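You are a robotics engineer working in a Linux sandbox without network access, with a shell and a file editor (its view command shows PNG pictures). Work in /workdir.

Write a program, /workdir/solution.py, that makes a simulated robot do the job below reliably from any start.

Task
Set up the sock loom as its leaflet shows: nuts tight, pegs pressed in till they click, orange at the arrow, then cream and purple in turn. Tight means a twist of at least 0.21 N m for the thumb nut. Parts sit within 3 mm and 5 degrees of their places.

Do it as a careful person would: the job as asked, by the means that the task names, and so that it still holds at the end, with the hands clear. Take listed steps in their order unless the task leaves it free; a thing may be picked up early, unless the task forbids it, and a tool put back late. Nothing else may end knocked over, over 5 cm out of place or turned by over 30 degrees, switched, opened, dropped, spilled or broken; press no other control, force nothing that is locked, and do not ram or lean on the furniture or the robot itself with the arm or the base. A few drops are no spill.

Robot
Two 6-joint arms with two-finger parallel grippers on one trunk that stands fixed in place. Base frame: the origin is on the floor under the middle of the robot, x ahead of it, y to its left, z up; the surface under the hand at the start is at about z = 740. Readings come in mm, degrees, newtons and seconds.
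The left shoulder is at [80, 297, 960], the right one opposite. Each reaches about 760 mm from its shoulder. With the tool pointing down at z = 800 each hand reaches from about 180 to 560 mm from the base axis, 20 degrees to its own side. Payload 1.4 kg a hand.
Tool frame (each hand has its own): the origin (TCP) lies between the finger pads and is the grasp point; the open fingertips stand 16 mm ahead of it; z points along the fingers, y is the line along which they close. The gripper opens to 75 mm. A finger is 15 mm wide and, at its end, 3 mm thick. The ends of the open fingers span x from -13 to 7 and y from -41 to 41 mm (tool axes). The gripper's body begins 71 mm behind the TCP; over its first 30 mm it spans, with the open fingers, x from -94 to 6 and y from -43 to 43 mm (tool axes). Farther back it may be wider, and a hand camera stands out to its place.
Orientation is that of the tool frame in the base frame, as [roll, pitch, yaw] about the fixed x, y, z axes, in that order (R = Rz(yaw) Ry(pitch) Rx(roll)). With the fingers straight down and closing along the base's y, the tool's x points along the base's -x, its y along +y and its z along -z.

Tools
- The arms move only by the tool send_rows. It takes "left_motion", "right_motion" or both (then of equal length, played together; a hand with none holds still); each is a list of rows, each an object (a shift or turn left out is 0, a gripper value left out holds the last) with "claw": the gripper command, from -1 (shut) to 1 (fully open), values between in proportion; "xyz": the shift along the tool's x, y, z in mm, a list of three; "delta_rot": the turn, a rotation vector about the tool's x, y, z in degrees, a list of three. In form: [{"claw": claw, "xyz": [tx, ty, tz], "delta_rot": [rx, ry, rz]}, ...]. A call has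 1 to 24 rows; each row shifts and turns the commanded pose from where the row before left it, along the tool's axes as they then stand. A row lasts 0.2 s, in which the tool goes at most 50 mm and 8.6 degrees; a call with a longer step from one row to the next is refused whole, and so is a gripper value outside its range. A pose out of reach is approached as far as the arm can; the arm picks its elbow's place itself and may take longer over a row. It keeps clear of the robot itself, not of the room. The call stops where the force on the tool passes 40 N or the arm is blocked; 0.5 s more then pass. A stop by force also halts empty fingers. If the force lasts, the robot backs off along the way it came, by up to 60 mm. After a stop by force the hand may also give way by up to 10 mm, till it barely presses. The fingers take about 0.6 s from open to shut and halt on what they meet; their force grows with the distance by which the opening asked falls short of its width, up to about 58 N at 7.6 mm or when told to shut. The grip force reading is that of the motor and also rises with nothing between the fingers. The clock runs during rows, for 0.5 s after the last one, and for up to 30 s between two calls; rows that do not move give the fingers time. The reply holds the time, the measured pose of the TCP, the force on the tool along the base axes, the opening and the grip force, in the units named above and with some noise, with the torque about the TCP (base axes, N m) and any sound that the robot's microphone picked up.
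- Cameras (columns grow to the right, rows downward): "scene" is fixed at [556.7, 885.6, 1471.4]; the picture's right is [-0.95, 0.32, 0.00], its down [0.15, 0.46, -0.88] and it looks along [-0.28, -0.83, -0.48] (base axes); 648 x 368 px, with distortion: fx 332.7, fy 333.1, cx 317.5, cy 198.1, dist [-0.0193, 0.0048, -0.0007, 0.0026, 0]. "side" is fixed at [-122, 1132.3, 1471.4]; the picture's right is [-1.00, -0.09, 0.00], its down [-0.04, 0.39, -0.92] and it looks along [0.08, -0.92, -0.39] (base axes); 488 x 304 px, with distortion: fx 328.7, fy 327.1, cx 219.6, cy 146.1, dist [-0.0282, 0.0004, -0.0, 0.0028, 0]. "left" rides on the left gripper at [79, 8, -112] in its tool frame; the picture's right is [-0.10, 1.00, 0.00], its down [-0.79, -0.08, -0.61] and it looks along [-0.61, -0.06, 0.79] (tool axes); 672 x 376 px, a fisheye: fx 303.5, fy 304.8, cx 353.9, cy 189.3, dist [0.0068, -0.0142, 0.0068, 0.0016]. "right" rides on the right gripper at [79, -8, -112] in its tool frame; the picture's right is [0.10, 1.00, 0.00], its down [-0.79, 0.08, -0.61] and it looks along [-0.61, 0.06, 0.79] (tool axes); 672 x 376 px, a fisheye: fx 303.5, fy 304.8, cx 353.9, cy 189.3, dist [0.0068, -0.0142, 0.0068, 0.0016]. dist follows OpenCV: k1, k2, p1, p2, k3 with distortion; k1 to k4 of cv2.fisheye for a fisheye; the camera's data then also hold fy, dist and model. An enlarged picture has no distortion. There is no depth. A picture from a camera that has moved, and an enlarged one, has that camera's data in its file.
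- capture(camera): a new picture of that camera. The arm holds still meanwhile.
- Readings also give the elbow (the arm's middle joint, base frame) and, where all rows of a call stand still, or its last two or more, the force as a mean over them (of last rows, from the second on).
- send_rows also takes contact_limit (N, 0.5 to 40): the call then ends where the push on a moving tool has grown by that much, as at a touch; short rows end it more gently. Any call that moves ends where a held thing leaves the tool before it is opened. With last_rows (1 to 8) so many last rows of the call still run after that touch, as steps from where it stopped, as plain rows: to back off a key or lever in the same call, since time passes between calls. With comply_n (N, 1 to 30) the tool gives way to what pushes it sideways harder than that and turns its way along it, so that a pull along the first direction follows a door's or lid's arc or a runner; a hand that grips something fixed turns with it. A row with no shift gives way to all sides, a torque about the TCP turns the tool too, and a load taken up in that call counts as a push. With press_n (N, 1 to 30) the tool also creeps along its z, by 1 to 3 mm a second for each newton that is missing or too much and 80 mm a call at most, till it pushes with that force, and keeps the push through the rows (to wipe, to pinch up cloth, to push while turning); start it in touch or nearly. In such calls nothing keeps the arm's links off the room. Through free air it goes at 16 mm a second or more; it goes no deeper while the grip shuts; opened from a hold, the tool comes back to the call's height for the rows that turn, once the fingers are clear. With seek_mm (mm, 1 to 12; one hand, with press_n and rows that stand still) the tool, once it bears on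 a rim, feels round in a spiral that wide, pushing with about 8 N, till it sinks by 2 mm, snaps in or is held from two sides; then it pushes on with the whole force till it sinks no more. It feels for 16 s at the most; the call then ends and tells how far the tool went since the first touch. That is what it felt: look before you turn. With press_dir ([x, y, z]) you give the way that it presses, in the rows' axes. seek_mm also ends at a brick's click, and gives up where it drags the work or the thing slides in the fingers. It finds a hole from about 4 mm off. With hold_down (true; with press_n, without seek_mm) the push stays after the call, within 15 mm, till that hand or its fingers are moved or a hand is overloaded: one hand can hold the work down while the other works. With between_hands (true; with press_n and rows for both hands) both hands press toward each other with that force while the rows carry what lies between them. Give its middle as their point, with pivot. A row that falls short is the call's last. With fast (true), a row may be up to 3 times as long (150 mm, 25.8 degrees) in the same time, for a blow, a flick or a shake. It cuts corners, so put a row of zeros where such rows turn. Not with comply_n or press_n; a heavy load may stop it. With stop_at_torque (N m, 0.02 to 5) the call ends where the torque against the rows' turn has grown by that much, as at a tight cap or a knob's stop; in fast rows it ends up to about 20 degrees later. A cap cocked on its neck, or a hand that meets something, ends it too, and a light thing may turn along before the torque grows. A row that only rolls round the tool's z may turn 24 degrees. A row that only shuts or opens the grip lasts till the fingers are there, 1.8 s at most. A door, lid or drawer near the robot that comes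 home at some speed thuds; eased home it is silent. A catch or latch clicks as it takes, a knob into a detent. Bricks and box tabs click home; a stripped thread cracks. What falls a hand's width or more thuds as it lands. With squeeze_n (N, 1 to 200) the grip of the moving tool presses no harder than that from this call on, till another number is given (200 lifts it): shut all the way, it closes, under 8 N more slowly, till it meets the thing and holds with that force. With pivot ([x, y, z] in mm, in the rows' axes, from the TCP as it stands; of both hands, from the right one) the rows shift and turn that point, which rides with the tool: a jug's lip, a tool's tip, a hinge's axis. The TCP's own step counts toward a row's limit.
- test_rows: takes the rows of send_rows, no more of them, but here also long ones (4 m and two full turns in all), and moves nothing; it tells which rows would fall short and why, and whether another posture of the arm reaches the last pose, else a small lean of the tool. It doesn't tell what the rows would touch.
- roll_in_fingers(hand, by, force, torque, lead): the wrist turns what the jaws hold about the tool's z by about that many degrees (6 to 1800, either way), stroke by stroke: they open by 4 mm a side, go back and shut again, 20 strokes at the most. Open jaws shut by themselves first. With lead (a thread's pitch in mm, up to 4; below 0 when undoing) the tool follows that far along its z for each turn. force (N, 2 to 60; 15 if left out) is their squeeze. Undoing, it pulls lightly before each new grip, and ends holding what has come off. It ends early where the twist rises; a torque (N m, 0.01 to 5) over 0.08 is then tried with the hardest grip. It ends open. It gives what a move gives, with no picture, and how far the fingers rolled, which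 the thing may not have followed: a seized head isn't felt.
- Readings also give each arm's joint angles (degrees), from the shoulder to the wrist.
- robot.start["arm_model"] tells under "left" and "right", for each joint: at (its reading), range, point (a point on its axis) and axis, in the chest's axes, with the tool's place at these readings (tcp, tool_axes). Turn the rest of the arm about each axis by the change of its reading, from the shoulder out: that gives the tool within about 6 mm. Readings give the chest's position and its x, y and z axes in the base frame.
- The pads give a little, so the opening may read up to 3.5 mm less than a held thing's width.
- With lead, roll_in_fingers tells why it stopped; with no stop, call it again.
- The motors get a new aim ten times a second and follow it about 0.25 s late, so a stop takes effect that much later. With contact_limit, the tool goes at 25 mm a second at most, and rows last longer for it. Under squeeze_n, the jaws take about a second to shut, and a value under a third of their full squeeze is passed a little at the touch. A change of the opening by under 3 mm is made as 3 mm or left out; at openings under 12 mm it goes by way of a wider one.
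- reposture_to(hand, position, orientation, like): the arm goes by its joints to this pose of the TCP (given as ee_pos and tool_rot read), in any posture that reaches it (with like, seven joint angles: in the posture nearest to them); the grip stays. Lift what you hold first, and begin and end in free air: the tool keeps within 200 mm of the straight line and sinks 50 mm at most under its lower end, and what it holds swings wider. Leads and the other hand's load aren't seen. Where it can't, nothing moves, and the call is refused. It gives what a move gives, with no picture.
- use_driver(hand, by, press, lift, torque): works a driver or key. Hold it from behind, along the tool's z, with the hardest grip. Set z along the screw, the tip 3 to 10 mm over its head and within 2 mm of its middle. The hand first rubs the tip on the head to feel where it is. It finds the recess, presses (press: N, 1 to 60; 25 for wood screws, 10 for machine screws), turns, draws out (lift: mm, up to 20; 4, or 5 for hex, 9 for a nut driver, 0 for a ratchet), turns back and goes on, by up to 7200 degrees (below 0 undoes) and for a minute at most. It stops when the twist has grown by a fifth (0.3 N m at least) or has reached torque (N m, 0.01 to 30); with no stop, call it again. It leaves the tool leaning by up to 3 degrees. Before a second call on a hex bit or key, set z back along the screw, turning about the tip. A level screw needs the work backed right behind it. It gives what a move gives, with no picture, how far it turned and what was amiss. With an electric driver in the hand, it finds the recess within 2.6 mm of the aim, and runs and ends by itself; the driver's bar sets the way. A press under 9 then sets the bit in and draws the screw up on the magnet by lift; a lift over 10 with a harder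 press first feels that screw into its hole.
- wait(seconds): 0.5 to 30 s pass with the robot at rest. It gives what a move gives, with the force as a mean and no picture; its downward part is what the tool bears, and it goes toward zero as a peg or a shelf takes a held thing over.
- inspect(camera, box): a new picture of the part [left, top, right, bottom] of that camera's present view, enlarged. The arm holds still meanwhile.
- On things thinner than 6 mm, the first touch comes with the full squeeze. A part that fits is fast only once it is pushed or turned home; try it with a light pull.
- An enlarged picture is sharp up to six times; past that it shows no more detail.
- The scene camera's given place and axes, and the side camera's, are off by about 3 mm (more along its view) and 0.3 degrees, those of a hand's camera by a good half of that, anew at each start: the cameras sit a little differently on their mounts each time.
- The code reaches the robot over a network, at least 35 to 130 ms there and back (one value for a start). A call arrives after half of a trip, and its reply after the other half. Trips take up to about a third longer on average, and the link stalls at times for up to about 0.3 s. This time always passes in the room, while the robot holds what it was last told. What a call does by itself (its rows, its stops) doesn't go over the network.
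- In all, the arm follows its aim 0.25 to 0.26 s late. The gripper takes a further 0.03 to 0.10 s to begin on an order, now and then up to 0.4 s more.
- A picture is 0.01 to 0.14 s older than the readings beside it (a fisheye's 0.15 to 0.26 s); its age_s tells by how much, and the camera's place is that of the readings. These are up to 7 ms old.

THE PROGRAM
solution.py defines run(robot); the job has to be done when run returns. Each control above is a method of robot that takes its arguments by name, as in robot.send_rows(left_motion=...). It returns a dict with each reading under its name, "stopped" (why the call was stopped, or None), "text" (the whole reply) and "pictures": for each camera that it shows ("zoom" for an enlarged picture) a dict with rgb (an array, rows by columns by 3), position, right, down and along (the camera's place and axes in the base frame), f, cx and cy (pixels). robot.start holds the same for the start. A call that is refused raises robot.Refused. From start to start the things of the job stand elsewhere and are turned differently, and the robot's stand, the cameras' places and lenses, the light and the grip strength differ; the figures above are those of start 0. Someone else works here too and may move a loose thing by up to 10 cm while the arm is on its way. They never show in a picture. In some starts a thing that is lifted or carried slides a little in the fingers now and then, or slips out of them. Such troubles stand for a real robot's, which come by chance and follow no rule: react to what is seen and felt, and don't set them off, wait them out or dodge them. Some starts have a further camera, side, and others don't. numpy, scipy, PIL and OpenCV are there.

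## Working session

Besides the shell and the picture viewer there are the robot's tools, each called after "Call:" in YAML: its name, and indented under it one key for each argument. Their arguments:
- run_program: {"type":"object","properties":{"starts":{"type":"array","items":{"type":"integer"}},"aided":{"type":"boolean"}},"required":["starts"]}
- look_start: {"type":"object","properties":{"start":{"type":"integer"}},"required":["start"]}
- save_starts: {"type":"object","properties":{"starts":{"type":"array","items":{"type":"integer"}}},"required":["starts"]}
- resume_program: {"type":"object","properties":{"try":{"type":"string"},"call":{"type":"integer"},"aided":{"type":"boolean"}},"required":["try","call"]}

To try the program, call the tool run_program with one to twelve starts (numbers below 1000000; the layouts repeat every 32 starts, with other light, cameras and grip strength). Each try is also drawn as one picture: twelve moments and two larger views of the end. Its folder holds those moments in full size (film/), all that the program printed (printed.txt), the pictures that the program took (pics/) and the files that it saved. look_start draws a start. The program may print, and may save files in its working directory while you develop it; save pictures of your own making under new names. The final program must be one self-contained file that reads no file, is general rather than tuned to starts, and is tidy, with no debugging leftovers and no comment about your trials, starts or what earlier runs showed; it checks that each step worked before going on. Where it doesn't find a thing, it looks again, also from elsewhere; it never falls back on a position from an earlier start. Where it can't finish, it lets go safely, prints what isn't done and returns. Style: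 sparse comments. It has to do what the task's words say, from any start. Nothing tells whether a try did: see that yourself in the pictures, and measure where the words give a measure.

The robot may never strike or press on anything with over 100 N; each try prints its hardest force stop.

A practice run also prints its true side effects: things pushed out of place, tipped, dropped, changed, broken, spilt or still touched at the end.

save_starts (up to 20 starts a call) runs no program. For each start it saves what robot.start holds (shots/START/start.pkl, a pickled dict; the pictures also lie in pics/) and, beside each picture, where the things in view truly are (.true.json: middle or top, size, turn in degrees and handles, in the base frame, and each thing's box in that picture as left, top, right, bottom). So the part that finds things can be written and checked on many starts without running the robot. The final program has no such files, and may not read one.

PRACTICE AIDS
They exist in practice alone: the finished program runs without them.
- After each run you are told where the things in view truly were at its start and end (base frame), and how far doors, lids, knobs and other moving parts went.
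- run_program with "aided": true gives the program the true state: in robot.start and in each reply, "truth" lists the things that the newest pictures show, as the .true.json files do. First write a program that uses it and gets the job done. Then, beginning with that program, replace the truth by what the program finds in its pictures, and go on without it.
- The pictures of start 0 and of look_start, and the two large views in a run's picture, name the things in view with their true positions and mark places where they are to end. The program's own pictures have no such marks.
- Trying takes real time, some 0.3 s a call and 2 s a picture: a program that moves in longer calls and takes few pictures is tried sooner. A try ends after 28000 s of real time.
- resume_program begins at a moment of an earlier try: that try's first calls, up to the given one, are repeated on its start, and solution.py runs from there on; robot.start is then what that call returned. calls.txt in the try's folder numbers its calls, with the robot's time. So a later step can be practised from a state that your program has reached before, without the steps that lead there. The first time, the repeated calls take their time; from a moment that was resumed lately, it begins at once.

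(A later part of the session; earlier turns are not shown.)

```bash
cd /workdir && cat src/a_kin.py src/b_world.py src/c_view.py
```

```text
"""Sets up the sock loom: two bridges, two thumb nuts, then sixteen pegs, in the leaflet's order.

Lengths are mm and angles degrees. The scene frame has the base's axes and its origin under the loom's middle.
"""
import contextlib
import itertools
from collections import namedtuple

import cv2
import numpy as np
from numpy.linalg import norm
from scipy.spatial.transform import Rotation

UP = np.array([0.0, 0.0, 1.0])
DOWN = np.diag([-1.0, 1.0, -1.0])


class Trouble(Exception):
    """A step did not work; the caller looks again and retries."""


def unit(v):
    return np.asarray(v, float) / norm(v, axis=-1, keepdims=True)


def expm(v):
    return Rotation.from_rotvec(v).as_matrix()


def logm(R):
    return Rotation.from_matrix(R).as_rotvec()


def rot(axis, degrees):
    a = np.radians(np.asarray(degrees, float))
    i = 'xyz'.index(axis)
    j, k = (i + 1) % 3, (i + 2) % 3
    R = np.zeros(a.shape + (3, 3))
    R[..., i, i] = 1
    R[..., j, j] = R[..., k, k] = np.cos(a)
    R[..., j, k], R[..., k, j] = -np.sin(a), np.sin(a)
    return R


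def apply(R, v):
    return (R @ np.asarray(v, float)[..., None])[..., 0]


def place(p, R, points):
    return p[..., None, :] + points @ np.swapaxes(R, -1, -2)


def grid(*axes):
    return [g.ravel() for g in np.meshgrid(*[np.asarray(a, float) for a in axes], indexing='ij')]


def heading(v):
    return np.degrees(np.arctan2(v[..., 1], v[..., 0]))


def tool(yaw=0.0, lean=0.0, side=0.0):
    """Fingers down; a lean swings them towards yaw and lowers the camera, side tilts the closing line."""
    return rot('z', yaw) @ rot('x', side) @ rot('y', -np.asarray(lean, float)) @ DOWN


# ---------------------------------------------------------------- kinematics

SIDE = {'left': 1.0, 'right': -1.0}
Q_LO = np.array([-148.0, -88, 20, -88, 2, -118])
Q_HI = np.array([173.0, 118, 175, 88, 178, 118])
TCP = np.array([44.0, 0, 166.3])


def foot(hand):
    return np.array([60.0, 300 * SIDE[hand], 960])


def chain(hand, q):
    s = SIDE[hand]
    R0 = rot('z', -s * q[..., 0])
    R1 = R0 @ rot('y', q[..., 1])
    R2 = R1 @ rot('y', q[..., 2] - 90)
    R3 = R2 @ rot('y', q[..., 3] - 90)
    R4 = R3 @ rot('x', s * (q[..., 4] - 90))
    R = R4 @ rot('z', s * q[..., 5]) @ DOWN
    shoulder = foot(hand) + R0 @ [20.0, 0, 0]
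    elbow = shoulder + R1 @ [0, 0, 264.0]
    wrist = elbow + R2 @ [245.0, 0, 60]
    cuff = wrist + R3 @ [0, 0, -74.0]
    axes = [-s * R0[..., 2], R0[..., 1], R0[..., 1], R0[..., 1], s * R3[..., 0], s * R4[..., 2]]
    return cuff + R @ TCP, R, [foot(hand), shoulder, elbow, wrist, cuff, cuff], axes, (R1, R2, R3)


def fk(hand, q):
    return chain(hand, q)[:2]


def ik(hand, p, R):
    s = SIDE[hand]
    w = p - R @ TCP - foot(hand)
    yaw = heading(w)
    L = rot('z', -yaw) @ R @ DOWN
    pitch = np.arctan2(L[..., 0, 2], L[..., 2, 2])
    tilt = np.degrees(-np.arcsin(np.clip(L[..., 1, 2], -1, 1)))
    roll = np.degrees(np.arctan2(L[..., 1, 0], L[..., 1, 1]))
    x = np.hypot(w[..., 0], w[..., 1]) - 20 + 74 * np.sin(pitch)
    z = w[..., 2] + 74 * np.cos(pitch)
    upper, fore, d = 264.0, np.hypot(245, 60), np.hypot(x, z)
    bend = np.arccos(np.clip((d * d - upper ** 2 - fore ** 2) / (2 * upper * fore), -1, 1))
    q1 = np.degrees(np.arctan2(x, z) - np.arctan2(fore * np.sin(bend), upper + fore * np.cos(bend)))
    q2 = np.degrees(bend + np.arctan2(60, 245))
    return np.stack([-s * yaw, q1, q2, np.degrees(pitch) - q1 - q2 + 180, 90 + s * tilt, s * roll], -1)


def gravity(hand, q):
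    _, R, (_, shoulder, elbow, wrist, cuff, _), axes, _ = chain(hand, q)
    masses = [(1.2, (shoulder + elbow) / 2, 1), (1.0, (elbow + wrist) / 2, 2), (0.4, (wrist + cuff) / 2, 3),
              (0.9, cuff + R @ [10, 0, 50.0], 5)]
    torque = np.zeros(np.shape(q))
    for j, at in enumerate((shoulder, elbow, wrist, cuff, cuff), 1):
        arm = sum(0.0098 * mass * (centre - at) for mass, centre, last in masses if last >= j)
        torque[..., j] = arm[..., 0] * axes[j][..., 1] - arm[..., 1] * axes[j][..., 0]
    return torque


# The read pose is off the true one by joint errors (offset, sine, cosine, sag) and small link errors.
Q_MID = np.array([15.0, 35, 85, 50, 90, 0])
LOOM_GUESS = np.array([490.0, -140, 0])
ERROR_SD = np.r_[2.5, 1.5, 1.0, 0.01, 2.5, 2.5, 1.5, 0.4, 3.0, 2.5, 1.5, 0.5, 3.0, 2.0, 1.5, 1.2, 2.5, 1.0, 1.5, 2.0,
                 3.0, 0.3, 0.3, 2.0, 120, 120, 5, [0.7] * 3, [1.5] * 3, [0.3] * 3, [2.0] * 9]
ORIGIN, AT_TOOL = slice(24, 27), slice(30, 33)
BOARD_DRIFT = np.r_[np.zeros(24), 0.35, 0.35, 0, 0, 0, 0.03, np.zeros(15)]


def true_pose(hand, q, errors):
    a = np.radians(q - Q_MID)
    terms = np.stack([np.ones_like(a), np.sin(a), np.cos(a) - 1, gravity(hand, q)], -1)
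    shape = errors.shape[:-1]
    shift, lean, at_tool, twist, *at_links = np.moveaxis(errors[..., 24:].reshape(shape + (7, 3)), -2, 0)
    p, R, _, _, links = chain(hand, q + (terms * errors[..., :24].reshape(shape + (6, 4))).sum(-1))
    p = p + apply(R, at_tool) + sum(apply(L, d) for L, d in zip(links, at_links))
    lean = expm(np.radians(lean))
    return apply(lean, p - foot(hand)) + foot(hand) + shift - LOOM_GUESS, lean @ R @ expm(np.radians(twist))


# ---------------------------------------------------------------- the kit and the hand

TABLE_Z, MAT_Z, PLATE_Z, RACK_Z, RAIL_Z, STUD_Z = 740.0, 751.0, 759.0, 763.0, 771.0, 785.0


def mirrored(x0, x1, y0, y1, top):
    return [(x0, x1, y0, y1, top), (x0, x1, -y1, -y0, top)]


MAT = (-198.7, 138.9, -409, 409, MAT_Z)
RACKS = mirrored(-165.4, 113.4, 255, 340, RACK_Z)
RAILS = [(-50, -22, -140, 140, RAIL_Z), (22, 50, -140, 140, RAIL_Z)]
PLATES = mirrored(-50, 50, 140, 205, PLATE_Z) + mirrored(-22, 22, 107, 140, PLATE_Z)
BRACKETS = mirrored(-58, -30, 186, 213, PLATE_Z) + mirrored(30, 58, 186, 213, PLATE_Z)
GROUND = np.array([(-240, 500, -900, 450, TABLE_Z), MAT] + RACKS + RAILS + PLATES + BRACKETS, float)
YARN_BOX = np.array([(172, 500, -445, -130, 820)], float)
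TRUNK = np.array([(-100, 160, -420, 420, 850)], float)  # the robot's plate, in the base frame
STUDS = np.array([(0, 173, STUD_Z), (0, -173, STUD_Z)])
RAIL_HOLES = np.array([(x, y, RAIL_Z) for x in (-33, 33) for y in range(90, -91, -30)])
RACK_HOLES = np.array([(x + 68 * k, s * y, RACK_Z) for s in (1, -1) for x, y in ((-145, 275), (-111, 320)) for k in range(4)])
HOLES = np.vstack([RAIL_HOLES, RACK_HOLES])


def lathe(*profile):
    t = np.radians(np.arange(0, 360, 15))
    return np.vstack([np.c_[r * np.cos(t), r * np.sin(t), np.full(len(t), z)] for z, r in profile])


def block(x0, x1, y0, y1, top, bottom):
    return np.stack(grid((x0, x1), (y0, y1), (bottom, top)), -1)


# Convex pieces. A peg's origin is its head's middle, with z towards the head; a bridge's is the top of its stud hole,
# with x towards its peg hole; a nut's is the middle of its top.
PEG_TIP, PEG_COLLAR, HEAD, HOLE_SPAN = -45.8, -35.8, 6.5, 54.0
SHAPES = {
    'peg': [lathe((PEG_TIP, 3), (-44.6, 4.05), (PEG_COLLAR, 4.05)), lathe((PEG_COLLAR, 7.5), (-33.3, 7.5), (-31.3, 5.85)),
            lathe((-31.3, 5.85), (-6.3, 5.5)), lathe((-6.3, 5.5), (-3.8, HEAD), (3.7, HEAD), (5.6, 4.2), (6.2, 0.3))],
    'bridge': [block(-26, 66, -21.5, 21.5, 0, -12)],
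    'nut': [lathe((-10, 13.85), (0, 13.85)), lathe((-15, 7), (-10, 7))]}


def beads(start, end, radius, count):
    return np.c_[np.linspace(start, end, count), np.full(count, radius)]


BEADS = {
    'peg': np.vstack([beads((0, 0, 0), (0, 0, -34), 7.2, 2), beads((0, 0, -7), (0, 0, -27), 5.8, 5), beads((0, 0, -42), 0, 4, 1)]),
    'bridge': np.vstack([beads((-20, y, -6), (60, y, -6), 6.5, 11) for y in (-15, 0, 15)]),
    'nut': np.c_[lathe((-7.5, 7))[::3], np.full(8, 7.5)]}


class Thing:
    def __init__(self, kind, colour, p, R, score=1.0, seen=1.0, refused=()):
        self.kind, self.colour, self.p, self.R = kind, colour, np.array(p, float), R
        self.score, self.seen, self.refused = score, seen, refused
        self.fixed, self.trust = False, 1

    def moved(self, p, R):
        return Thing(self.kind, self.colour, p, R, self.score, self.seen, self.refused)

    def swung(self, degrees):
        return self.moved(self.p, rot('y', degrees) @ self.R)

    def carried(self, p, R):
        return self.moved(p + R @ self.p, R @ self.R)

    def within(self, p, R):
        return self.moved(R.T @ (self.p - p), R.T @ self.R)

    def standing(self):
        return self.kind == 'peg' and self.R[2, 2] > 0.8

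    def doubtful(self):
        return self.trust < 2 and not self.standing()

    def at(self, *local):
        return self.p + self.R @ local

    def middle(self):
        return self.at(*{'peg': (0, 0, -19.8), 'bridge': (20, 0, -6), 'nut': (0, 0, -7)}[self.kind])

    def foot(self):
        return self.at(0, 0, {'peg': PEG_TIP, 'bridge': -12, 'nut': -15}[self.kind])

    def beads(self):
        return np.c_[place(self.p, self.R, BEADS[self.kind][:, :3]), BEADS[self.kind][:, 3]]


def floor_at(P):
    x, y = P[..., :1], P[..., 1:2]
    over = (x >= GROUND[:, 0]) & (x <= GROUND[:, 1]) & (y >= GROUND[:, 2]) & (y <= GROUND[:, 3])
    return np.where(over, GROUND[:, 4], TABLE_Z).max(-1)


def on_table(P, inset):
    return (P[..., 0] > -240 + inset) & (P[..., 0] < 230 - inset) & (P[..., 1] > -520 + inset) & (P[..., 1] < 450 - inset)


def over_loom(P, margin=0):
    return np.all(np.abs(P[..., :2]) < np.array([50, 205]) + margin, -1)


def rim(x0, x1, y0, y1, top):
    """Points along the free edges of a box's top, each with its outward normal."""
    corners = np.array([(x0, y0, top), (x1, y0, top), (x1, y1, top), (x0, y1, top)])
    for a, b in zip(corners, np.roll(corners, -1, 0)):
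        out = np.cross(unit(b - a), UP)
        yield from (np.r_[P, out] for P in np.linspace(a, b, int(norm(b - a) / 8) + 2)[1:-1] if floor_at(P + 3 * out) < top)


EDGES = np.array([edge for box in RACKS + RAILS + PLATES[:2] + [MAT] for edge in rim(*box)])


def box_gap(P, boxes):
    x, y, z = P[..., :1], P[..., 1:2], P[..., 2:]
    d = [np.maximum(boxes[:, 0] - x, x - boxes[:, 1]), np.maximum(boxes[:, 2] - y, y - boxes[:, 3]), z - boxes[:, 4]]
    outside = np.sqrt(sum(np.maximum(v, 0) ** 2 for v in d))
    return (outside + np.minimum(np.maximum(np.maximum(d[0], d[1]), d[2]), 0)).min(-1)


def bead_gap(P, things, studs=STUDS):
    spheres = np.vstack([np.zeros((0, 4))] + [beads(s - 3 * UP, s - 19 * UP, 3.5, 5) for s in studs] + [t.beads() for t in things])
    gap = np.full(P.shape[:-1], 40.0)
    low = P[..., 2] < spheres[:, 2].max(initial=0) + 47
    if low.any():
        Q = P[low]
        near = spheres[np.all((spheres[:, :2] > Q[:, :2].min(0) - 47) & (spheres[:, :2] < Q[:, :2].max(0) + 47), 1)]
        squares = (Q ** 2).sum(1)[:, None] - 2 * Q @ near[:, :3].T + (near[:, :3] ** 2).sum(1)
        gap[low] = (np.sqrt(np.abs(squares)) - near[:, 3]).min(1, initial=40.0)
    return gap


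def finger(heights):
    """Corners of the finger's cross-sections, with y measured outwards from its pad."""
    z = np.asarray(heights, float)
    back = np.interp(z, (-60, -51, -46, -33, 0, 16), (-97, -97, -75, -50, -20, -7))
    thick = np.interp(z, (-50, -12, 0, 16), (22, 7, 4.7, 2.5))
    return np.vstack([np.c_[6 + (back - 6) * a, thick * b, z] for a in (0, 0.5, 1) for b in (0, 1)])


FINGER = np.vstack([finger((16, 11, 5, -2, -10, -21, -33, -46, -55)), finger((-16, -27, -40, -48.5))[16:]])
HOUSING = np.vstack([block(-97, 6, -45, 45, -58, -100), block(-45, 6, -20, 20, -62, -100),
                     np.stack(grid((-97, -80), range(-33, 34, 11), [-62]), -1)])
CAMERA_ROOM = block(73, 99, -20, 20, -100, -127)
FINGER_OUTLINE = np.array([(6.3, 7.2, -13.7), (6.3, 5, -1.7), (6.3, 2.3, 14.3), (6.3, 0, 14.3), (-6.9, 0, 14.3), (-19.6, 0, -1.7)])


def hand_points(opening, camera=CAMERA_ROOM):
    sides = np.repeat([1, -1, 0], [len(FINGER), len(FINGER), len(HOUSING) + len(camera)])
    return np.vstack([FINGER, FINGER * [1, -1, 1], HOUSING, camera]) + np.multiply.outer(opening, np.outer(sides, [0, 0.5, 0]))


def camera_mount(hand):
    s = SIDE[hand]
    axes = np.array([[-0.0975 * s, 0.9952, 0], [-0.7867, -0.077 * s, -0.6126], [-0.6097, -0.0597 * s, 0.7903]])
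    return np.array([79.05, 7.77 * s, -112.4]), expm(logm(axes.T))


def camera_shell(hand):
    cube = np.stack(grid(*[(-13, 0, 13)] * 3), -1)
    return place(np.array([84, 8 * SIDE[hand], -115.0]), camera_mount(hand)[1], cube[cube.any(1)])


# ---------------------------------------------------------------- pictures

MAT_HUE = np.array([-0.1, 0.05])
CONTRAST = np.array([[0.33, 1.5, 0.6], [0.33, 0, -1.2], [0.33, -1.5, 0.6]], np.float32)


def sample(image, uv):
    flat = np.asarray(uv, np.float32).reshape(-1, 2)
    padded = np.pad(flat, ((0, -len(flat) % 512 + 512), (0, 0))).reshape(-1, 512, 2)
    out = cv2.remap(image, padded, None, cv2.INTER_LINEAR, borderMode=cv2.BORDER_REPLICATE)
    return out.reshape((-1,) + image.shape[2:])[:len(flat)].reshape(np.shape(uv)[:-1] + image.shape[2:])


def ramp(value, zero, one):
    return np.clip((value - zero) / (one - zero), 0, 1)


class View:
    def __init__(self, picture, mount, opening):
        self.rgb = cv2.GaussianBlur(picture['rgb'].astype(np.float32), (0, 0), 0.8)
        self.f, self.centre = picture['f'], np.array([picture['cx'], picture['cy']])
        self.pos, self.axes = mount
        free = np.zeros(self.rgb.shape[:2], np.uint8)
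        free[3:-3, 3:-3] = 1
        pieces = [(finger(z) + [0, opening / 2, 0]) * [1, s, 1] for z in ((16, 0, -12), (-12, -33, -60)) for s in (1, -1)]
        for piece in pieces + [block(-97, 8, -62, 62, -60, -100)]:
            cv2.fillConvexPoly(free, cv2.convexHull(self.project(piece).astype(np.int32)), 0)
        self.free = cv2.erode(free, np.ones((int(self.f / 45) | 1,) * 2, np.uint8)).astype(np.float32)

    def hues(self):
        logs = np.log(self.rgb + 8)
        return logs[..., ::2] - logs[..., 1:2]

    def cast(self):
        """The camera's colour cast, in a list that is empty unless the mat shows it plainly."""
        P = np.stack(grid(range(-195, 135, 8), range(-400, 400, 8), [MAT_Z]), -1)
        seen = sample(self.hues(), self.project(P[self.sees(P) & (floor_at(P) == MAT_Z)])) - MAT_HUE
        alike = seen[np.abs(seen - np.median(seen, 0)).max(1) < 0.08] if len(seen) > 200 else []
        return [np.median(alike, 0)] if len(alike) > len(seen) / 2 else []

    def balance(self, tint):
        red, blue = np.moveaxis((self.hues() - tint).astype(np.float32), -1, 0)
        warm, glare = red - blue, 0.25 * ramp(self.rgb[..., 0], 225, 250)
        self.like = {
            'purple': ramp(red + blue, 0.1, 0.45) * ramp(blue, 0, 0.12), 'orange': ramp(red + glare, 0.4, 0.6) * ramp(blue, -0.3, -0.5),
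            'cream': ramp(warm, -0.08, 0.03) * ramp(warm, 0.5, 0.35) * ramp(red + blue, 0.1, 0),
            'brass': np.maximum(ramp(blue, -0.5, -0.8) * ramp(red, 0.55, 0.4), ramp(self.rgb[..., :2].min(2), 225, 245)),
            'brown': ramp(red, 0.02, 0.12) * ramp(red + blue, -0.1, -0.03) * ramp(blue, 0.15, 0.03) * ramp(red, 0.7, 0.55)}

    def slopes(self):
        return np.hypot(*np.gradient(np.log(self.rgb + 14).mean(2)))

    def scale(self, P):
        return self.f / max((P - self.pos) @ self.axes[:, 2], 30.0)

    def project(self, P):
        X = (P - self.pos) @ self.axes
        return X[..., :2] / np.maximum(X[..., 2:], 1.0) * self.f + self.centre

    def sees(self, P):
        return sample(self.free, self.project(P)) > 0.99

    def on_plane(self, uv, z):
        d = (np.asarray(uv, float) - self.centre) / self.f
        ray = np.concatenate([d, np.ones(d.shape[:-1] + (1,))], -1) @ self.axes.T
        return self.pos + ray * ((z - self.pos[2]) / np.minimum(ray[..., 2:], -1e-3))


def pixel_jacobian(f, pos, axes, P, pivot):
    """Pixels of P, and how they move as P shifts and turns about pivot."""
    X = (P - pos) @ axes
    depth = np.maximum(X[:, 2], 30.0)
    uv = X[:, :2] / depth[:, None]
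    D = np.zeros((len(P), 2, 3))
    D[:, 0, 0] = D[:, 1, 1] = 1
    D[:, :, 2] = -uv
    D = D * (f / depth)[:, None, None] @ axes.T
    return uv * f, np.concatenate([D, np.cross((P - pivot)[:, None], D)], 2)


def dark_spots(view):
    red = view.rgb[..., 0]
    size = int(np.clip(15 * view.f / max(view.pos[2] - RAIL_Z, 90), 15, 121)) | 1
    ground = cv2.morphologyEx(red, cv2.MORPH_CLOSE, np.ones((size, size), np.uint8))
    t = np.radians(np.arange(0, 360, 15))
    spots = []
    for level in (0.62, 0.75):
        for contour in cv2.findContours((red < level * ground).astype(np.uint8), cv2.RETR_LIST, cv2.CHAIN_APPROX_NONE)[0]:
            area = cv2.contourArea(contour)
            if not 15 < area < size * size or len(contour) < 8:
                continue
            (x, y), (a, b), turn = cv2.fitEllipse(contour)
            known = any(np.hypot(x - s[0], y - s[1]) < a / 2 for s in spots)
            if known or abs(area / (np.pi * a * b / 4 + 1e-9) - 1) > 0.08 or a < 0.33 * b:
                continue
            pad = 3 + 0.08 * a
            ring = np.c_[(a / 2 + pad) * np.cos(t), (b / 2 + pad) * np.sin(t)] @ rot('z', turn)[:2, :2].T + [x, y]
            rim = sample(view.rgb, ring)
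            inside = ring.min() > 0 and np.all(ring.max(0) < np.array(red.shape[::-1]) - 1)
            if inside and np.all(rim[:, 0] > 0.9 * rim[:, 2]) and rim[:, 0].min() > 0.55 * np.median(rim[:, 0]):
                spots.append((x, y, b))
    return np.array(spots).reshape(-1, 3)


def hole_misfit(view, seen, holes):
    """How the holes' pixels move with the camera, and how far off they are, both in units of their noise."""
    uv, J = pixel_jacobian(view.f, view.pos, view.axes, holes, view.pos)
    return -J.reshape(-1, 6) / 0.3, (seen - view.centre - uv).ravel() / 0.3


def edge_misfit(view, cov, reach):
    """The same for the top edges of the bright wood and the dark mat, where they are foreseen well enough."""
    P, out = EDGES[:, :3], EDGES[:, 3:]
    sight = unit(view.pos - P)
    useful = view.sees(P) & (sight[:, 2] > 0.45) & ((P[:, 2] > MAT_Z) | ((sight * out).sum(1) < -0.05))
    P, out = P[useful], out[useful]
    uv, J = pixel_jacobian(view.f, view.pos, view.axes, P, view.pos)
    normals = unit(apply(J[..., :3], np.cross(UP, out)))[:, ::-1] * [1, -1]
    scale = (normals * apply(J[..., :3], out)).sum(1)
    J = -np.einsum('ij,ijk->ik', normals, J) / scale[:, None]
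    t = np.arange(-reach - 0.4, reach + 0.41, 0.1)
    light = sample(view.rgb[..., 0], view.project(P[:, None] + t[:, None] * out[:, None])) + 14
    drop = (light[:, :-8] - light[:, 8:]) / light.max(1, keepdims=True) * np.where(P[:, 2:] > MAT_Z, 1, -1)
    k = drop.argmax(1)
    good = (drop.max(1) > 0.05 * np.abs(scale).clip(1, 3)) & (k > 0) & (k < drop.shape[1] - 1) & ((J @ cov * J).sum(1) < 2.5 ** 2)
    noise = np.hypot(0.5, 0.8 / scale)
    return (J / noise[:, None])[good], (t[k + 4] / noise)[good]


def match_holes(view, cov, spots):
    """Pairs dark spots with the kit's holes, growing each guess as far as one camera pose explains it."""
    info = np.linalg.inv(cov)

    def predict(d, P):
        pos = view.pos + d[:3]
        uv, J = pixel_jacobian(view.f, pos, expm(d[3:]) @ view.axes, P, pos)
        return uv + view.centre, -J

    def fit(pairs, d, steps):
        seen, holes = np.array(pairs).T
        for _ in range(steps):
            uv, J = predict(d, HOLES[holes])
            J, r = J.reshape(-1, 6) / 0.3, (spots[seen, :2] - uv).ravel() / 0.3
            post = np.linalg.inv(info + J.T @ J)
            step = post @ (J.T @ r - info @ d)
            step /= max(1.0, norm(step[3:]) / 0.2)
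            d = d + step
        return d, post, np.sum((r - J @ step) ** 2) + d @ info @ d

    def distances(d, post):
        uv, J = predict(d, HOLES)
        S = J @ post @ J.transpose(0, 2, 1)
        S = S + np.eye(2) * (0.6 + 0.05 * np.sqrt(S[:, 0, 0] + S[:, 1, 1]))[:, None, None] ** 2
        r = spots[:, None, :2] - uv
        m = np.einsum('ijk,jkl,ijl->ij', r, np.linalg.inv(S), r)
        m[:, (HOLES - view.pos - d[:3]) @ view.axes[:, 2] < 40] = np.inf
        return m, np.log(np.linalg.det(S))

    first = distances(np.zeros(6), cov)[0]
    guesses = []
    for i in np.argsort(1e3 * (first.min(1) > 16) - spots[:, 2])[::max(1, len(spots) // 5)]:
        for j in np.nonzero(first[i] < 16)[0]:
            if any((i, j) in pairs for _, pairs in guesses):
                continue
            pairs, d = [(i, j)], np.zeros(6)
            while True:
                d, post, misfit = fit(pairs, d, 3 if len(pairs) < 3 else 1)
                m, spread = distances(d, post)
                m[[a for a, _ in pairs]] = m[:, [b for _, b in pairs]] = np.inf
                if misfit > 60 + 8 * len(pairs) or m.min() > 14:
                    break
                pairs.append(np.unravel_index(np.where(m <= 14, m + spread, np.inf).argmin(), m.shape))
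            d, post, misfit = fit(pairs, d, 3)
            guesses.append((9 * len(pairs) - misfit / 2 + np.linalg.slogdet(post @ info)[1] / 2, pairs))
    guesses.sort(key=lambda g: -g[0])
    if not guesses or any(score > guesses[0][0] - 5 and not set(pairs) & set(guesses[0][1]) for score, pairs in guesses[1:]):
        return 0.0, []
    return guesses[0]
```

```bash
cd /workdir && cat src/d_find.py
```

```text
# ---------------------------------------------------------------- finding things

PEG_COLOURS = ('orange', 'purple', 'cream')
LEAST = {'orange': 0.42, 'purple': 0.42, 'cream': 0.6, 'brass': 0.55, 'brown': 0.5}


class Backdrop:
    """The yarn box, and the leaflet, which leans back from where the table's warm colour ends."""

    def __init__(self):
        self.feet, self.foot, self.slant = np.zeros((0, 2)), 155.0, 0.0

    def note(self, view):
        P = np.stack(np.meshgrid(np.arange(140, 231), np.arange(-10, 311, 20), TABLE_Z), -1)[:, :, 0]
        rgb = sample(view.rgb, view.project(P)) + 8
        warm = np.lib.stride_tricks.sliding_window_view(np.log(rgb[..., 0] / rgb[..., 2]), 17, 1)
        shown = np.minimum.accumulate(view.sees(P) & (unit(view.pos - P)[..., 2] > 0.7), 1)
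        fades = (warm[..., :6].min(2) - warm[..., -6:].max(2) > 0.1) & shown[:, 16:]
        self.feet = np.vstack([self.feet, P[np.arange(len(P)), fades.argmax(1) + 9][fades.any(1), :2]])
        if len(self.feet) > 10:
            slants = np.linspace(-0.1, 0.1, 21)
            feet = self.feet[:, 0] - np.outer(slants, self.feet[:, 1])
            middle = np.median(feet, 1)
            k = np.minimum(np.abs(feet - middle[:, None]), 5).sum(1).argmin()
            self.foot, self.slant = middle[k], slants[k]

    def gap(self, P):
        x, y, z = np.moveaxis(P, -1, 0)
        leaflet = 0.91 * (self.foot + self.slant * y - x) + 0.41 * (z - TABLE_Z)
        return np.minimum(box_gap(P, YARN_BOX), np.maximum(leaflet, -120 - y))


def outline(view, pieces, step):
    """Points along the silhouette of convex pieces, and their outward normals in the picture."""
    hulls = []
    for P in pieces:
        uv = view.project(P)
        order = cv2.convexHull(uv.astype(np.float32), returnPoints=False)[:, 0]
        side = np.roll(uv[order], -1, 0) - uv[order]
        length = norm(side, axis=1) + 1e-9
        hulls.append((P[order], uv[order], side[:, ::-1] * [1, -1] / length[:, None], length))
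    points, normals = [], []
    for P, _, out, length in hulls:
        ends = np.cumsum(length)
        along = np.arange(step / 2, min(ends[-1], 4000), step)
        k = np.searchsorted(ends, along)
        Q = P[k] + (np.roll(P, -1, 0) - P)[k] * (1 - (ends[k] - along) / length[k])[:, None]
        beside = view.project(Q) + 1.5 * out[k]
        bare = np.all([(beside @ n.T - (uv * n).sum(1)).max(1) > 0 for _, uv, n, _ in hulls], 0)
        points.append(Q[bare])
        normals.append(out[k][bare])
    return np.vstack(points), np.vstack(normals)


def find_edges(view, P, normals, reach, colour):
    """Along each normal: the offset of the likeliest edge of something of this colour, its strength and its sidedness."""
    t = np.arange(-int(reach) - 3, int(reach) + 4)
    uv = view.project(P)[:, None] + normals[:, None] * t[:, None]
    S, like = sample(view.rgb, uv) + 14, sample(view.like[colour], uv)
    slope = norm((S[:, 2:] - S[:, :-2]) / S.mean(1, keepdims=True) @ CONTRAST, axis=2)
    before, here, after = slope[:, 1:-3], slope[:, 2:-2], slope[:, 3:-1]
    inside, outside = like[:, :-6], like[:, 6:]
    merit = here / (here + 0.1) * (here >= before) * (here > after) * (0.3 + inside) * (1.3 - 0.8 * outside)
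    pick = np.arange(len(P)), (merit * np.exp(-0.5 * (t[3:-3] / reach) ** 2)).argmax(1)
    bulge = np.maximum(2 * here[pick] - before[pick] - after[pick], 1e-6)
    offset = t[3:-3][pick[1]] + np.clip(0.5 * (after[pick] - before[pick]) / bulge, -0.5, 0.5)
    return offset, ramp(here[pick], 0.015, 0.08) * (merit[pick] > 0), (inside - outside)[pick]


def trace(view, thing, shifts, turns, reaches):
    """Moves the thing's silhouette onto the picture's edges; the score is the share of it that finds them."""
    scale = view.scale(thing.middle())
    spread = np.zeros((6, 6))
    spread[:3, :3], spread[3:, 3:] = shifts, np.radians(turns)
    found, x = thing.moved(thing.p, thing.R), np.zeros(6)
    found.score = 0.0
    for reach in reaches:
        P, normals = outline(view, [place(found.p, found.R, s) for s in SHAPES[thing.kind]], max(1.5, 1.2 * scale))
        seen = view.sees(P)
        found.seen = seen.mean() if len(P) else 0.0
        if found.seen < 0.4:
            return found
        P, normals, reach = P[seen], normals[seen], max(2.0, reach * scale)
        offset, strength, _ = find_edges(view, P, normals, reach, thing.colour)
        J = np.einsum('ij,ijk->ik', normals, pixel_jacobian(view.f, view.pos, view.axes, P, found.p)[1]) @ spread
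        step, noise = np.zeros(6), max(0.7, 0.3 * scale)
        for width in (reach, reach / 2, reach / 3, reach / 4):
            weight = strength / (1 + ((offset - J @ step) / max(width, noise)) ** 2) ** 2 / (1.5 * noise) ** 2
            step = np.linalg.solve(J.T * weight @ J + np.eye(6), J.T * weight @ offset - x)
        x = x + step
        found.p, found.R = thing.p + (spread @ x)[:3], expm((spread @ x)[3:]) @ thing.R
    found.score = np.mean(strength * np.exp(-0.5 * ((offset - J @ step) / noise) ** 2))
    return found


def coloured(view, thing):
    core = thing.beads()[:, :3]
    core = core[view.sees(core)]
    return ramp(sample(view.like[thing.colour], view.project(core)).mean(), 0.15, 0.6) if len(core) else 0.0


def fit(view, thing, shift_sd, turn_sd, reaches=(5, 3, 2, 1.2, 0.8)):
    found = trace(view, thing, np.diag(shift_sd), np.diag(turn_sd), reaches)
    found.score *= coloured(view, found)
    return found


def peg_frame(towards_ball):
    z = unit(towards_ball)
    x = unit(np.cross([0.36, 0.48, 0.8], z))
    return np.array([x, np.cross(z, x), z]).T


def on_floor(view, uv, height):
    for z in (RAIL_Z, RACK_Z, PLATE_Z, MAT_Z, TABLE_Z):
        P = view.on_plane(uv, z + height)
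        if floor_at(P) >= z:
            break
    return P


def bars(view, backdrop):
    """Middles, directions and colours of peg-sized bars in the picture, as seen from above."""
    corners = view.on_plane(np.argwhere(view.free[::24, ::24])[:, ::-1] * 24, MAT_Z + 7)[:, :2]
    low = np.clip(np.maximum(corners.min(0), view.pos[:2] - 300), (-260, -500), (100, 400))
    high = np.maximum(np.minimum(np.minimum(corners.max(0), view.pos[:2] + 300), (235, 470)), low + 60)
    X, Y = np.meshgrid(np.arange(low[0], high[0]), np.arange(low[1], high[1]))
    P = np.stack([X, Y, np.full(X.shape, MAT_Z + 7)], -1)
    uv = view.project(P)
    below = view.on_plane(uv, TABLE_Z + 7)
    over_table = on_table(below, -4) & (backdrop.gap(below) > -5)
    valid = (view.sees(P) & over_table & (unit(view.pos - P)[..., 2] > 0.6)).astype(np.float32)
    image = np.log(sample(view.rgb, uv) + 14) @ CONTRAST
    gx, gy = (cv2.Sobel(image, -1, a, 1 - a, scale=0.25) for a in (1, 0))
    xx, xy, yy = (gx * gx).sum(2), (gx * gy).sum(2), (gy * gy).sum(2)
    likes = [sample(view.like[c], uv) * valid for c in PEG_COLOURS]
    U, V = np.meshgrid(np.arange(-32, 33), np.arange(-32, 33))
    angles, best, which = np.radians(np.arange(0, 180, 9)), np.zeros(X.shape, np.float32), np.zeros(X.shape + (2,), int)
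    for turn, a in enumerate(angles):
        c, s = float(np.cos(a)), float(np.sin(a))
        along, across = U * c + V * s, V * c - U * s

        def mean(values, mask):
            return cv2.filter2D(values, -1, mask.astype(np.float32) / mask.sum(), borderType=cv2.BORDER_CONSTANT)

        def edges(i, j):
            slope = np.sqrt(np.abs(xx * i * i + 2 * xy * i * j + yy * j * j)) - 0.5 * np.sqrt(np.abs(xx * j * j - 2 * xy * i * j + yy * i * i))
            return cv2.dilate(slope.clip(0) / (slope.clip(0) + 0.06) * valid, np.ones((3, 3), np.uint8))

        flank, end = edges(-s, c), edges(c, s)
        flanks = np.minimum(*[mean(flank, (np.abs(along) < 20) & (np.abs(across - d) < 0.8)) for d in (6, -6)])
        ends = np.minimum(*[mean(end, (np.abs(along - d) < 1.5) & (np.abs(across) < 3)) for d in (26, -26)])
        for colour, like in enumerate(likes):
            score = (flanks + 0.5 * ends) * mean(like, (np.abs(along) < 24) & (np.abs(across) < 3.5))
            which[score > best] = turn, colour
            best = np.maximum(best, score)
    peaks = np.argwhere((best > 0.4) & (best == cv2.dilate(best, np.ones((11, 11), np.uint8))))
    for i, j in sorted(peaks, key=lambda peak: -best[tuple(peak)])[:22]:
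        a, colour = which[i, j]
        yield P[i, j], np.array([np.cos(angles[a]), np.sin(angles[a]), 0]), PEG_COLOURS[colour]


def lying_peg(view, middle, way, colour):
    head, collar = on_floor(view, view.project(middle + 19 * way), HEAD), on_floor(view, view.project(middle - 15 * way), 7.5)
    return fit(view, Thing('peg', colour, head, peg_frame(head - collar)), (4, 4, 0.4), (1.5, 1.5, 10))


def ground_gap(thing):
    spheres = thing.beads()
    return (box_gap(spheres[:, :3], GROUND) - spheres[:, 3] + 0.4).min()


def tilted(view, level):
    """The thing as found lying level, unless it fits clearly better when propped up on something."""
    if not 0.7 * LEAST[level.colour] < level.score < 0.85:
        return level
    free = level
    for _ in range(1 + (ground_gap(level) < -6)):
        free = fit(view, free, (5, 5, 4), (14, 14, 8), (5, 3, 2, 1.2, 0.8))
        free.p = free.p - (view.pos - free.middle()) / (view.pos - free.middle())[2] * ground_gap(free)
    free = fit(view, free, (2, 2, 0.5), (6, 6, 4), (2, 1.2, 0.8))
    lead = 0.08 if ground_gap(level) > -6 else -0.1
    return free if free.score > level.score + lead and norm(logm(free.R @ level.R.T)[:2]) < 0.6 else level


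def peg_in(hole, colour, score=1.0):
    return Thing('peg', colour, hole - PEG_COLLAR * UP, np.eye(3), score)


def standing_peg(view, hole):
    core = view.project(peg_in(hole, None).beads()[:7, :3])
    colour = next((c for c in PEG_COLOURS[:2] if sample(view.like[c], core).mean() > 0.5), 'cream')
    return peg_in(hole, colour, max(0.01, fit(view, peg_in(hole, colour), (0.8, 0.8, 1), (1, 1, 1), (2.5, 1.5, 1, 0.8)).score))


def blobs(view, colour, width, z):
    size = int(width * view.f / max(view.pos[2] - z, 100)) | 1
    mask = cv2.morphologyEx(((view.like[colour] > 0.5) * view.free).astype(np.uint8), cv2.MORPH_OPEN, np.ones((size, size), np.uint8))
    for contour in cv2.findContours(mask, cv2.RETR_EXTERNAL, cv2.CHAIN_APPROX_NONE)[0]:
        (x, y), (a, b), turn = cv2.minAreaRect(view.on_plane(contour[:, 0], z)[:, :2].astype(np.float32))
        if on_table(np.array([x, y]), 0):
            yield np.array([x, y, z]), max(a, b), min(a, b), turn + 90 * (b > a)


def lying_nut(view, middle):
    return fit(view, Thing('nut', 'brass', on_floor(view, view.project(middle), 10) + 5 * UP, np.eye(3)), (5, 5, 0.4), (1, 1, 1))


def lying_bridge(view, middle, turn):
    guess = Thing('bridge', 'brown', on_floor(view, view.project(middle), 6) + rot('z', turn) @ [-20, 0, 6], rot('z', turn))
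    found = tilted(view, fit(view, guess, (6, 6, 0.4), (1, 1, 8), (9, 6, 4, 2, 1.2, 0.8)))
    ways = [found, found.moved(found.at(40, 0, 0), found.R @ rot('z', 180))]
    return min(ways, key=lambda t: hole_shade(view, t.p, t.R, 3.8) + hole_shade(view, t.at(HOLE_SPAN, 0, 0), t.R, 4.2))


def lying_thing(view, kind, colour, middle, way):
    if kind == 'bridge':
        return lying_bridge(view, middle, heading(way))
    if kind == 'nut':
        return tilted(view, lying_nut(view, middle))
    return max((tilted(view, lying_peg(view, middle, s * way, colour)) for s in (1, -1)), key=lambda t: t.score)


def hole_shade(view, p, R, radius):
    """Brightness within a would-be hole against that round it."""
    inner, outer = (sample(view.rgb, view.project(place(p, R, lathe((0, r))))).mean() + 5 for r in (0.55 * radius, radius + 2.5))
    return inner / outer


def overlap(a, b):
    A, B = a.beads(), b.beads()
    return (A[:, None, 3] + B[:, 3] - norm(A[:, None, :3] - B[:, :3], axis=2)).max()


def hidden(view, P, things, margin):
    """Which points lie in line with these things in this view."""
    spheres = np.vstack([np.zeros((0, 4))] + [t.beads() for t in things])
    off = norm(np.cross(unit(P[:, None] - view.pos), spheres[:, :3] - view.pos), axis=2)
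    return np.any(off < spheres[:, 3] + margin, 1)


def alike(a, b):
    return a.colour == b.colour and norm(a.p - b.p) < 8


def lying_things(view, known, backdrop, least):
    guesses = [(t.kind, t.colour, t.middle(), t.R[:, 2 if t.kind == 'peg' else 0]) for t in known]
    guesses += [('peg', colour, middle, way) for middle, way, colour in bars(view, backdrop)]
    for middle, length, width, _ in blobs(view, 'brass', 4, MAT_Z + 8):
        if 14 < width and length < 75:
            guesses.append(('nut', 'brass', middle, UP))
    for middle, length, width, turn in blobs(view, 'brown', 12, MAT_Z + 8):
        if 25 < width < 75 and 60 < length < 125:
            guesses.append(('bridge', 'brown', middle, rot('z', turn)[:, 0]))
    kept = []
    for thing in sorted((lying_thing(view, *guess) for guess in guesses), key=lambda t: -t.score * (1 + t.seen)):
        free = ground_gap(thing) > -2 and backdrop.gap(thing.middle()) > 5
        bar = (least if free else LEAST)[thing.colour]
        if any(t.colour == thing.colour and norm(t.middle() - thing.middle()) < 7 for t in known):
            credible = thing.score > min(bar, LEAST[thing.colour] - 0.1) and thing.seen > 0.6
        else:
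            credible = thing.score > bar and thing.seen > 0.9
        possible = on_table(thing.middle(), 3) and backdrop.gap(thing.middle()) > 2
        if credible and possible and unit(view.pos - thing.middle())[2] > 0.55 and all(overlap(thing, other) < 5 for other in kept):
            kept.append(thing)
    return kept
```

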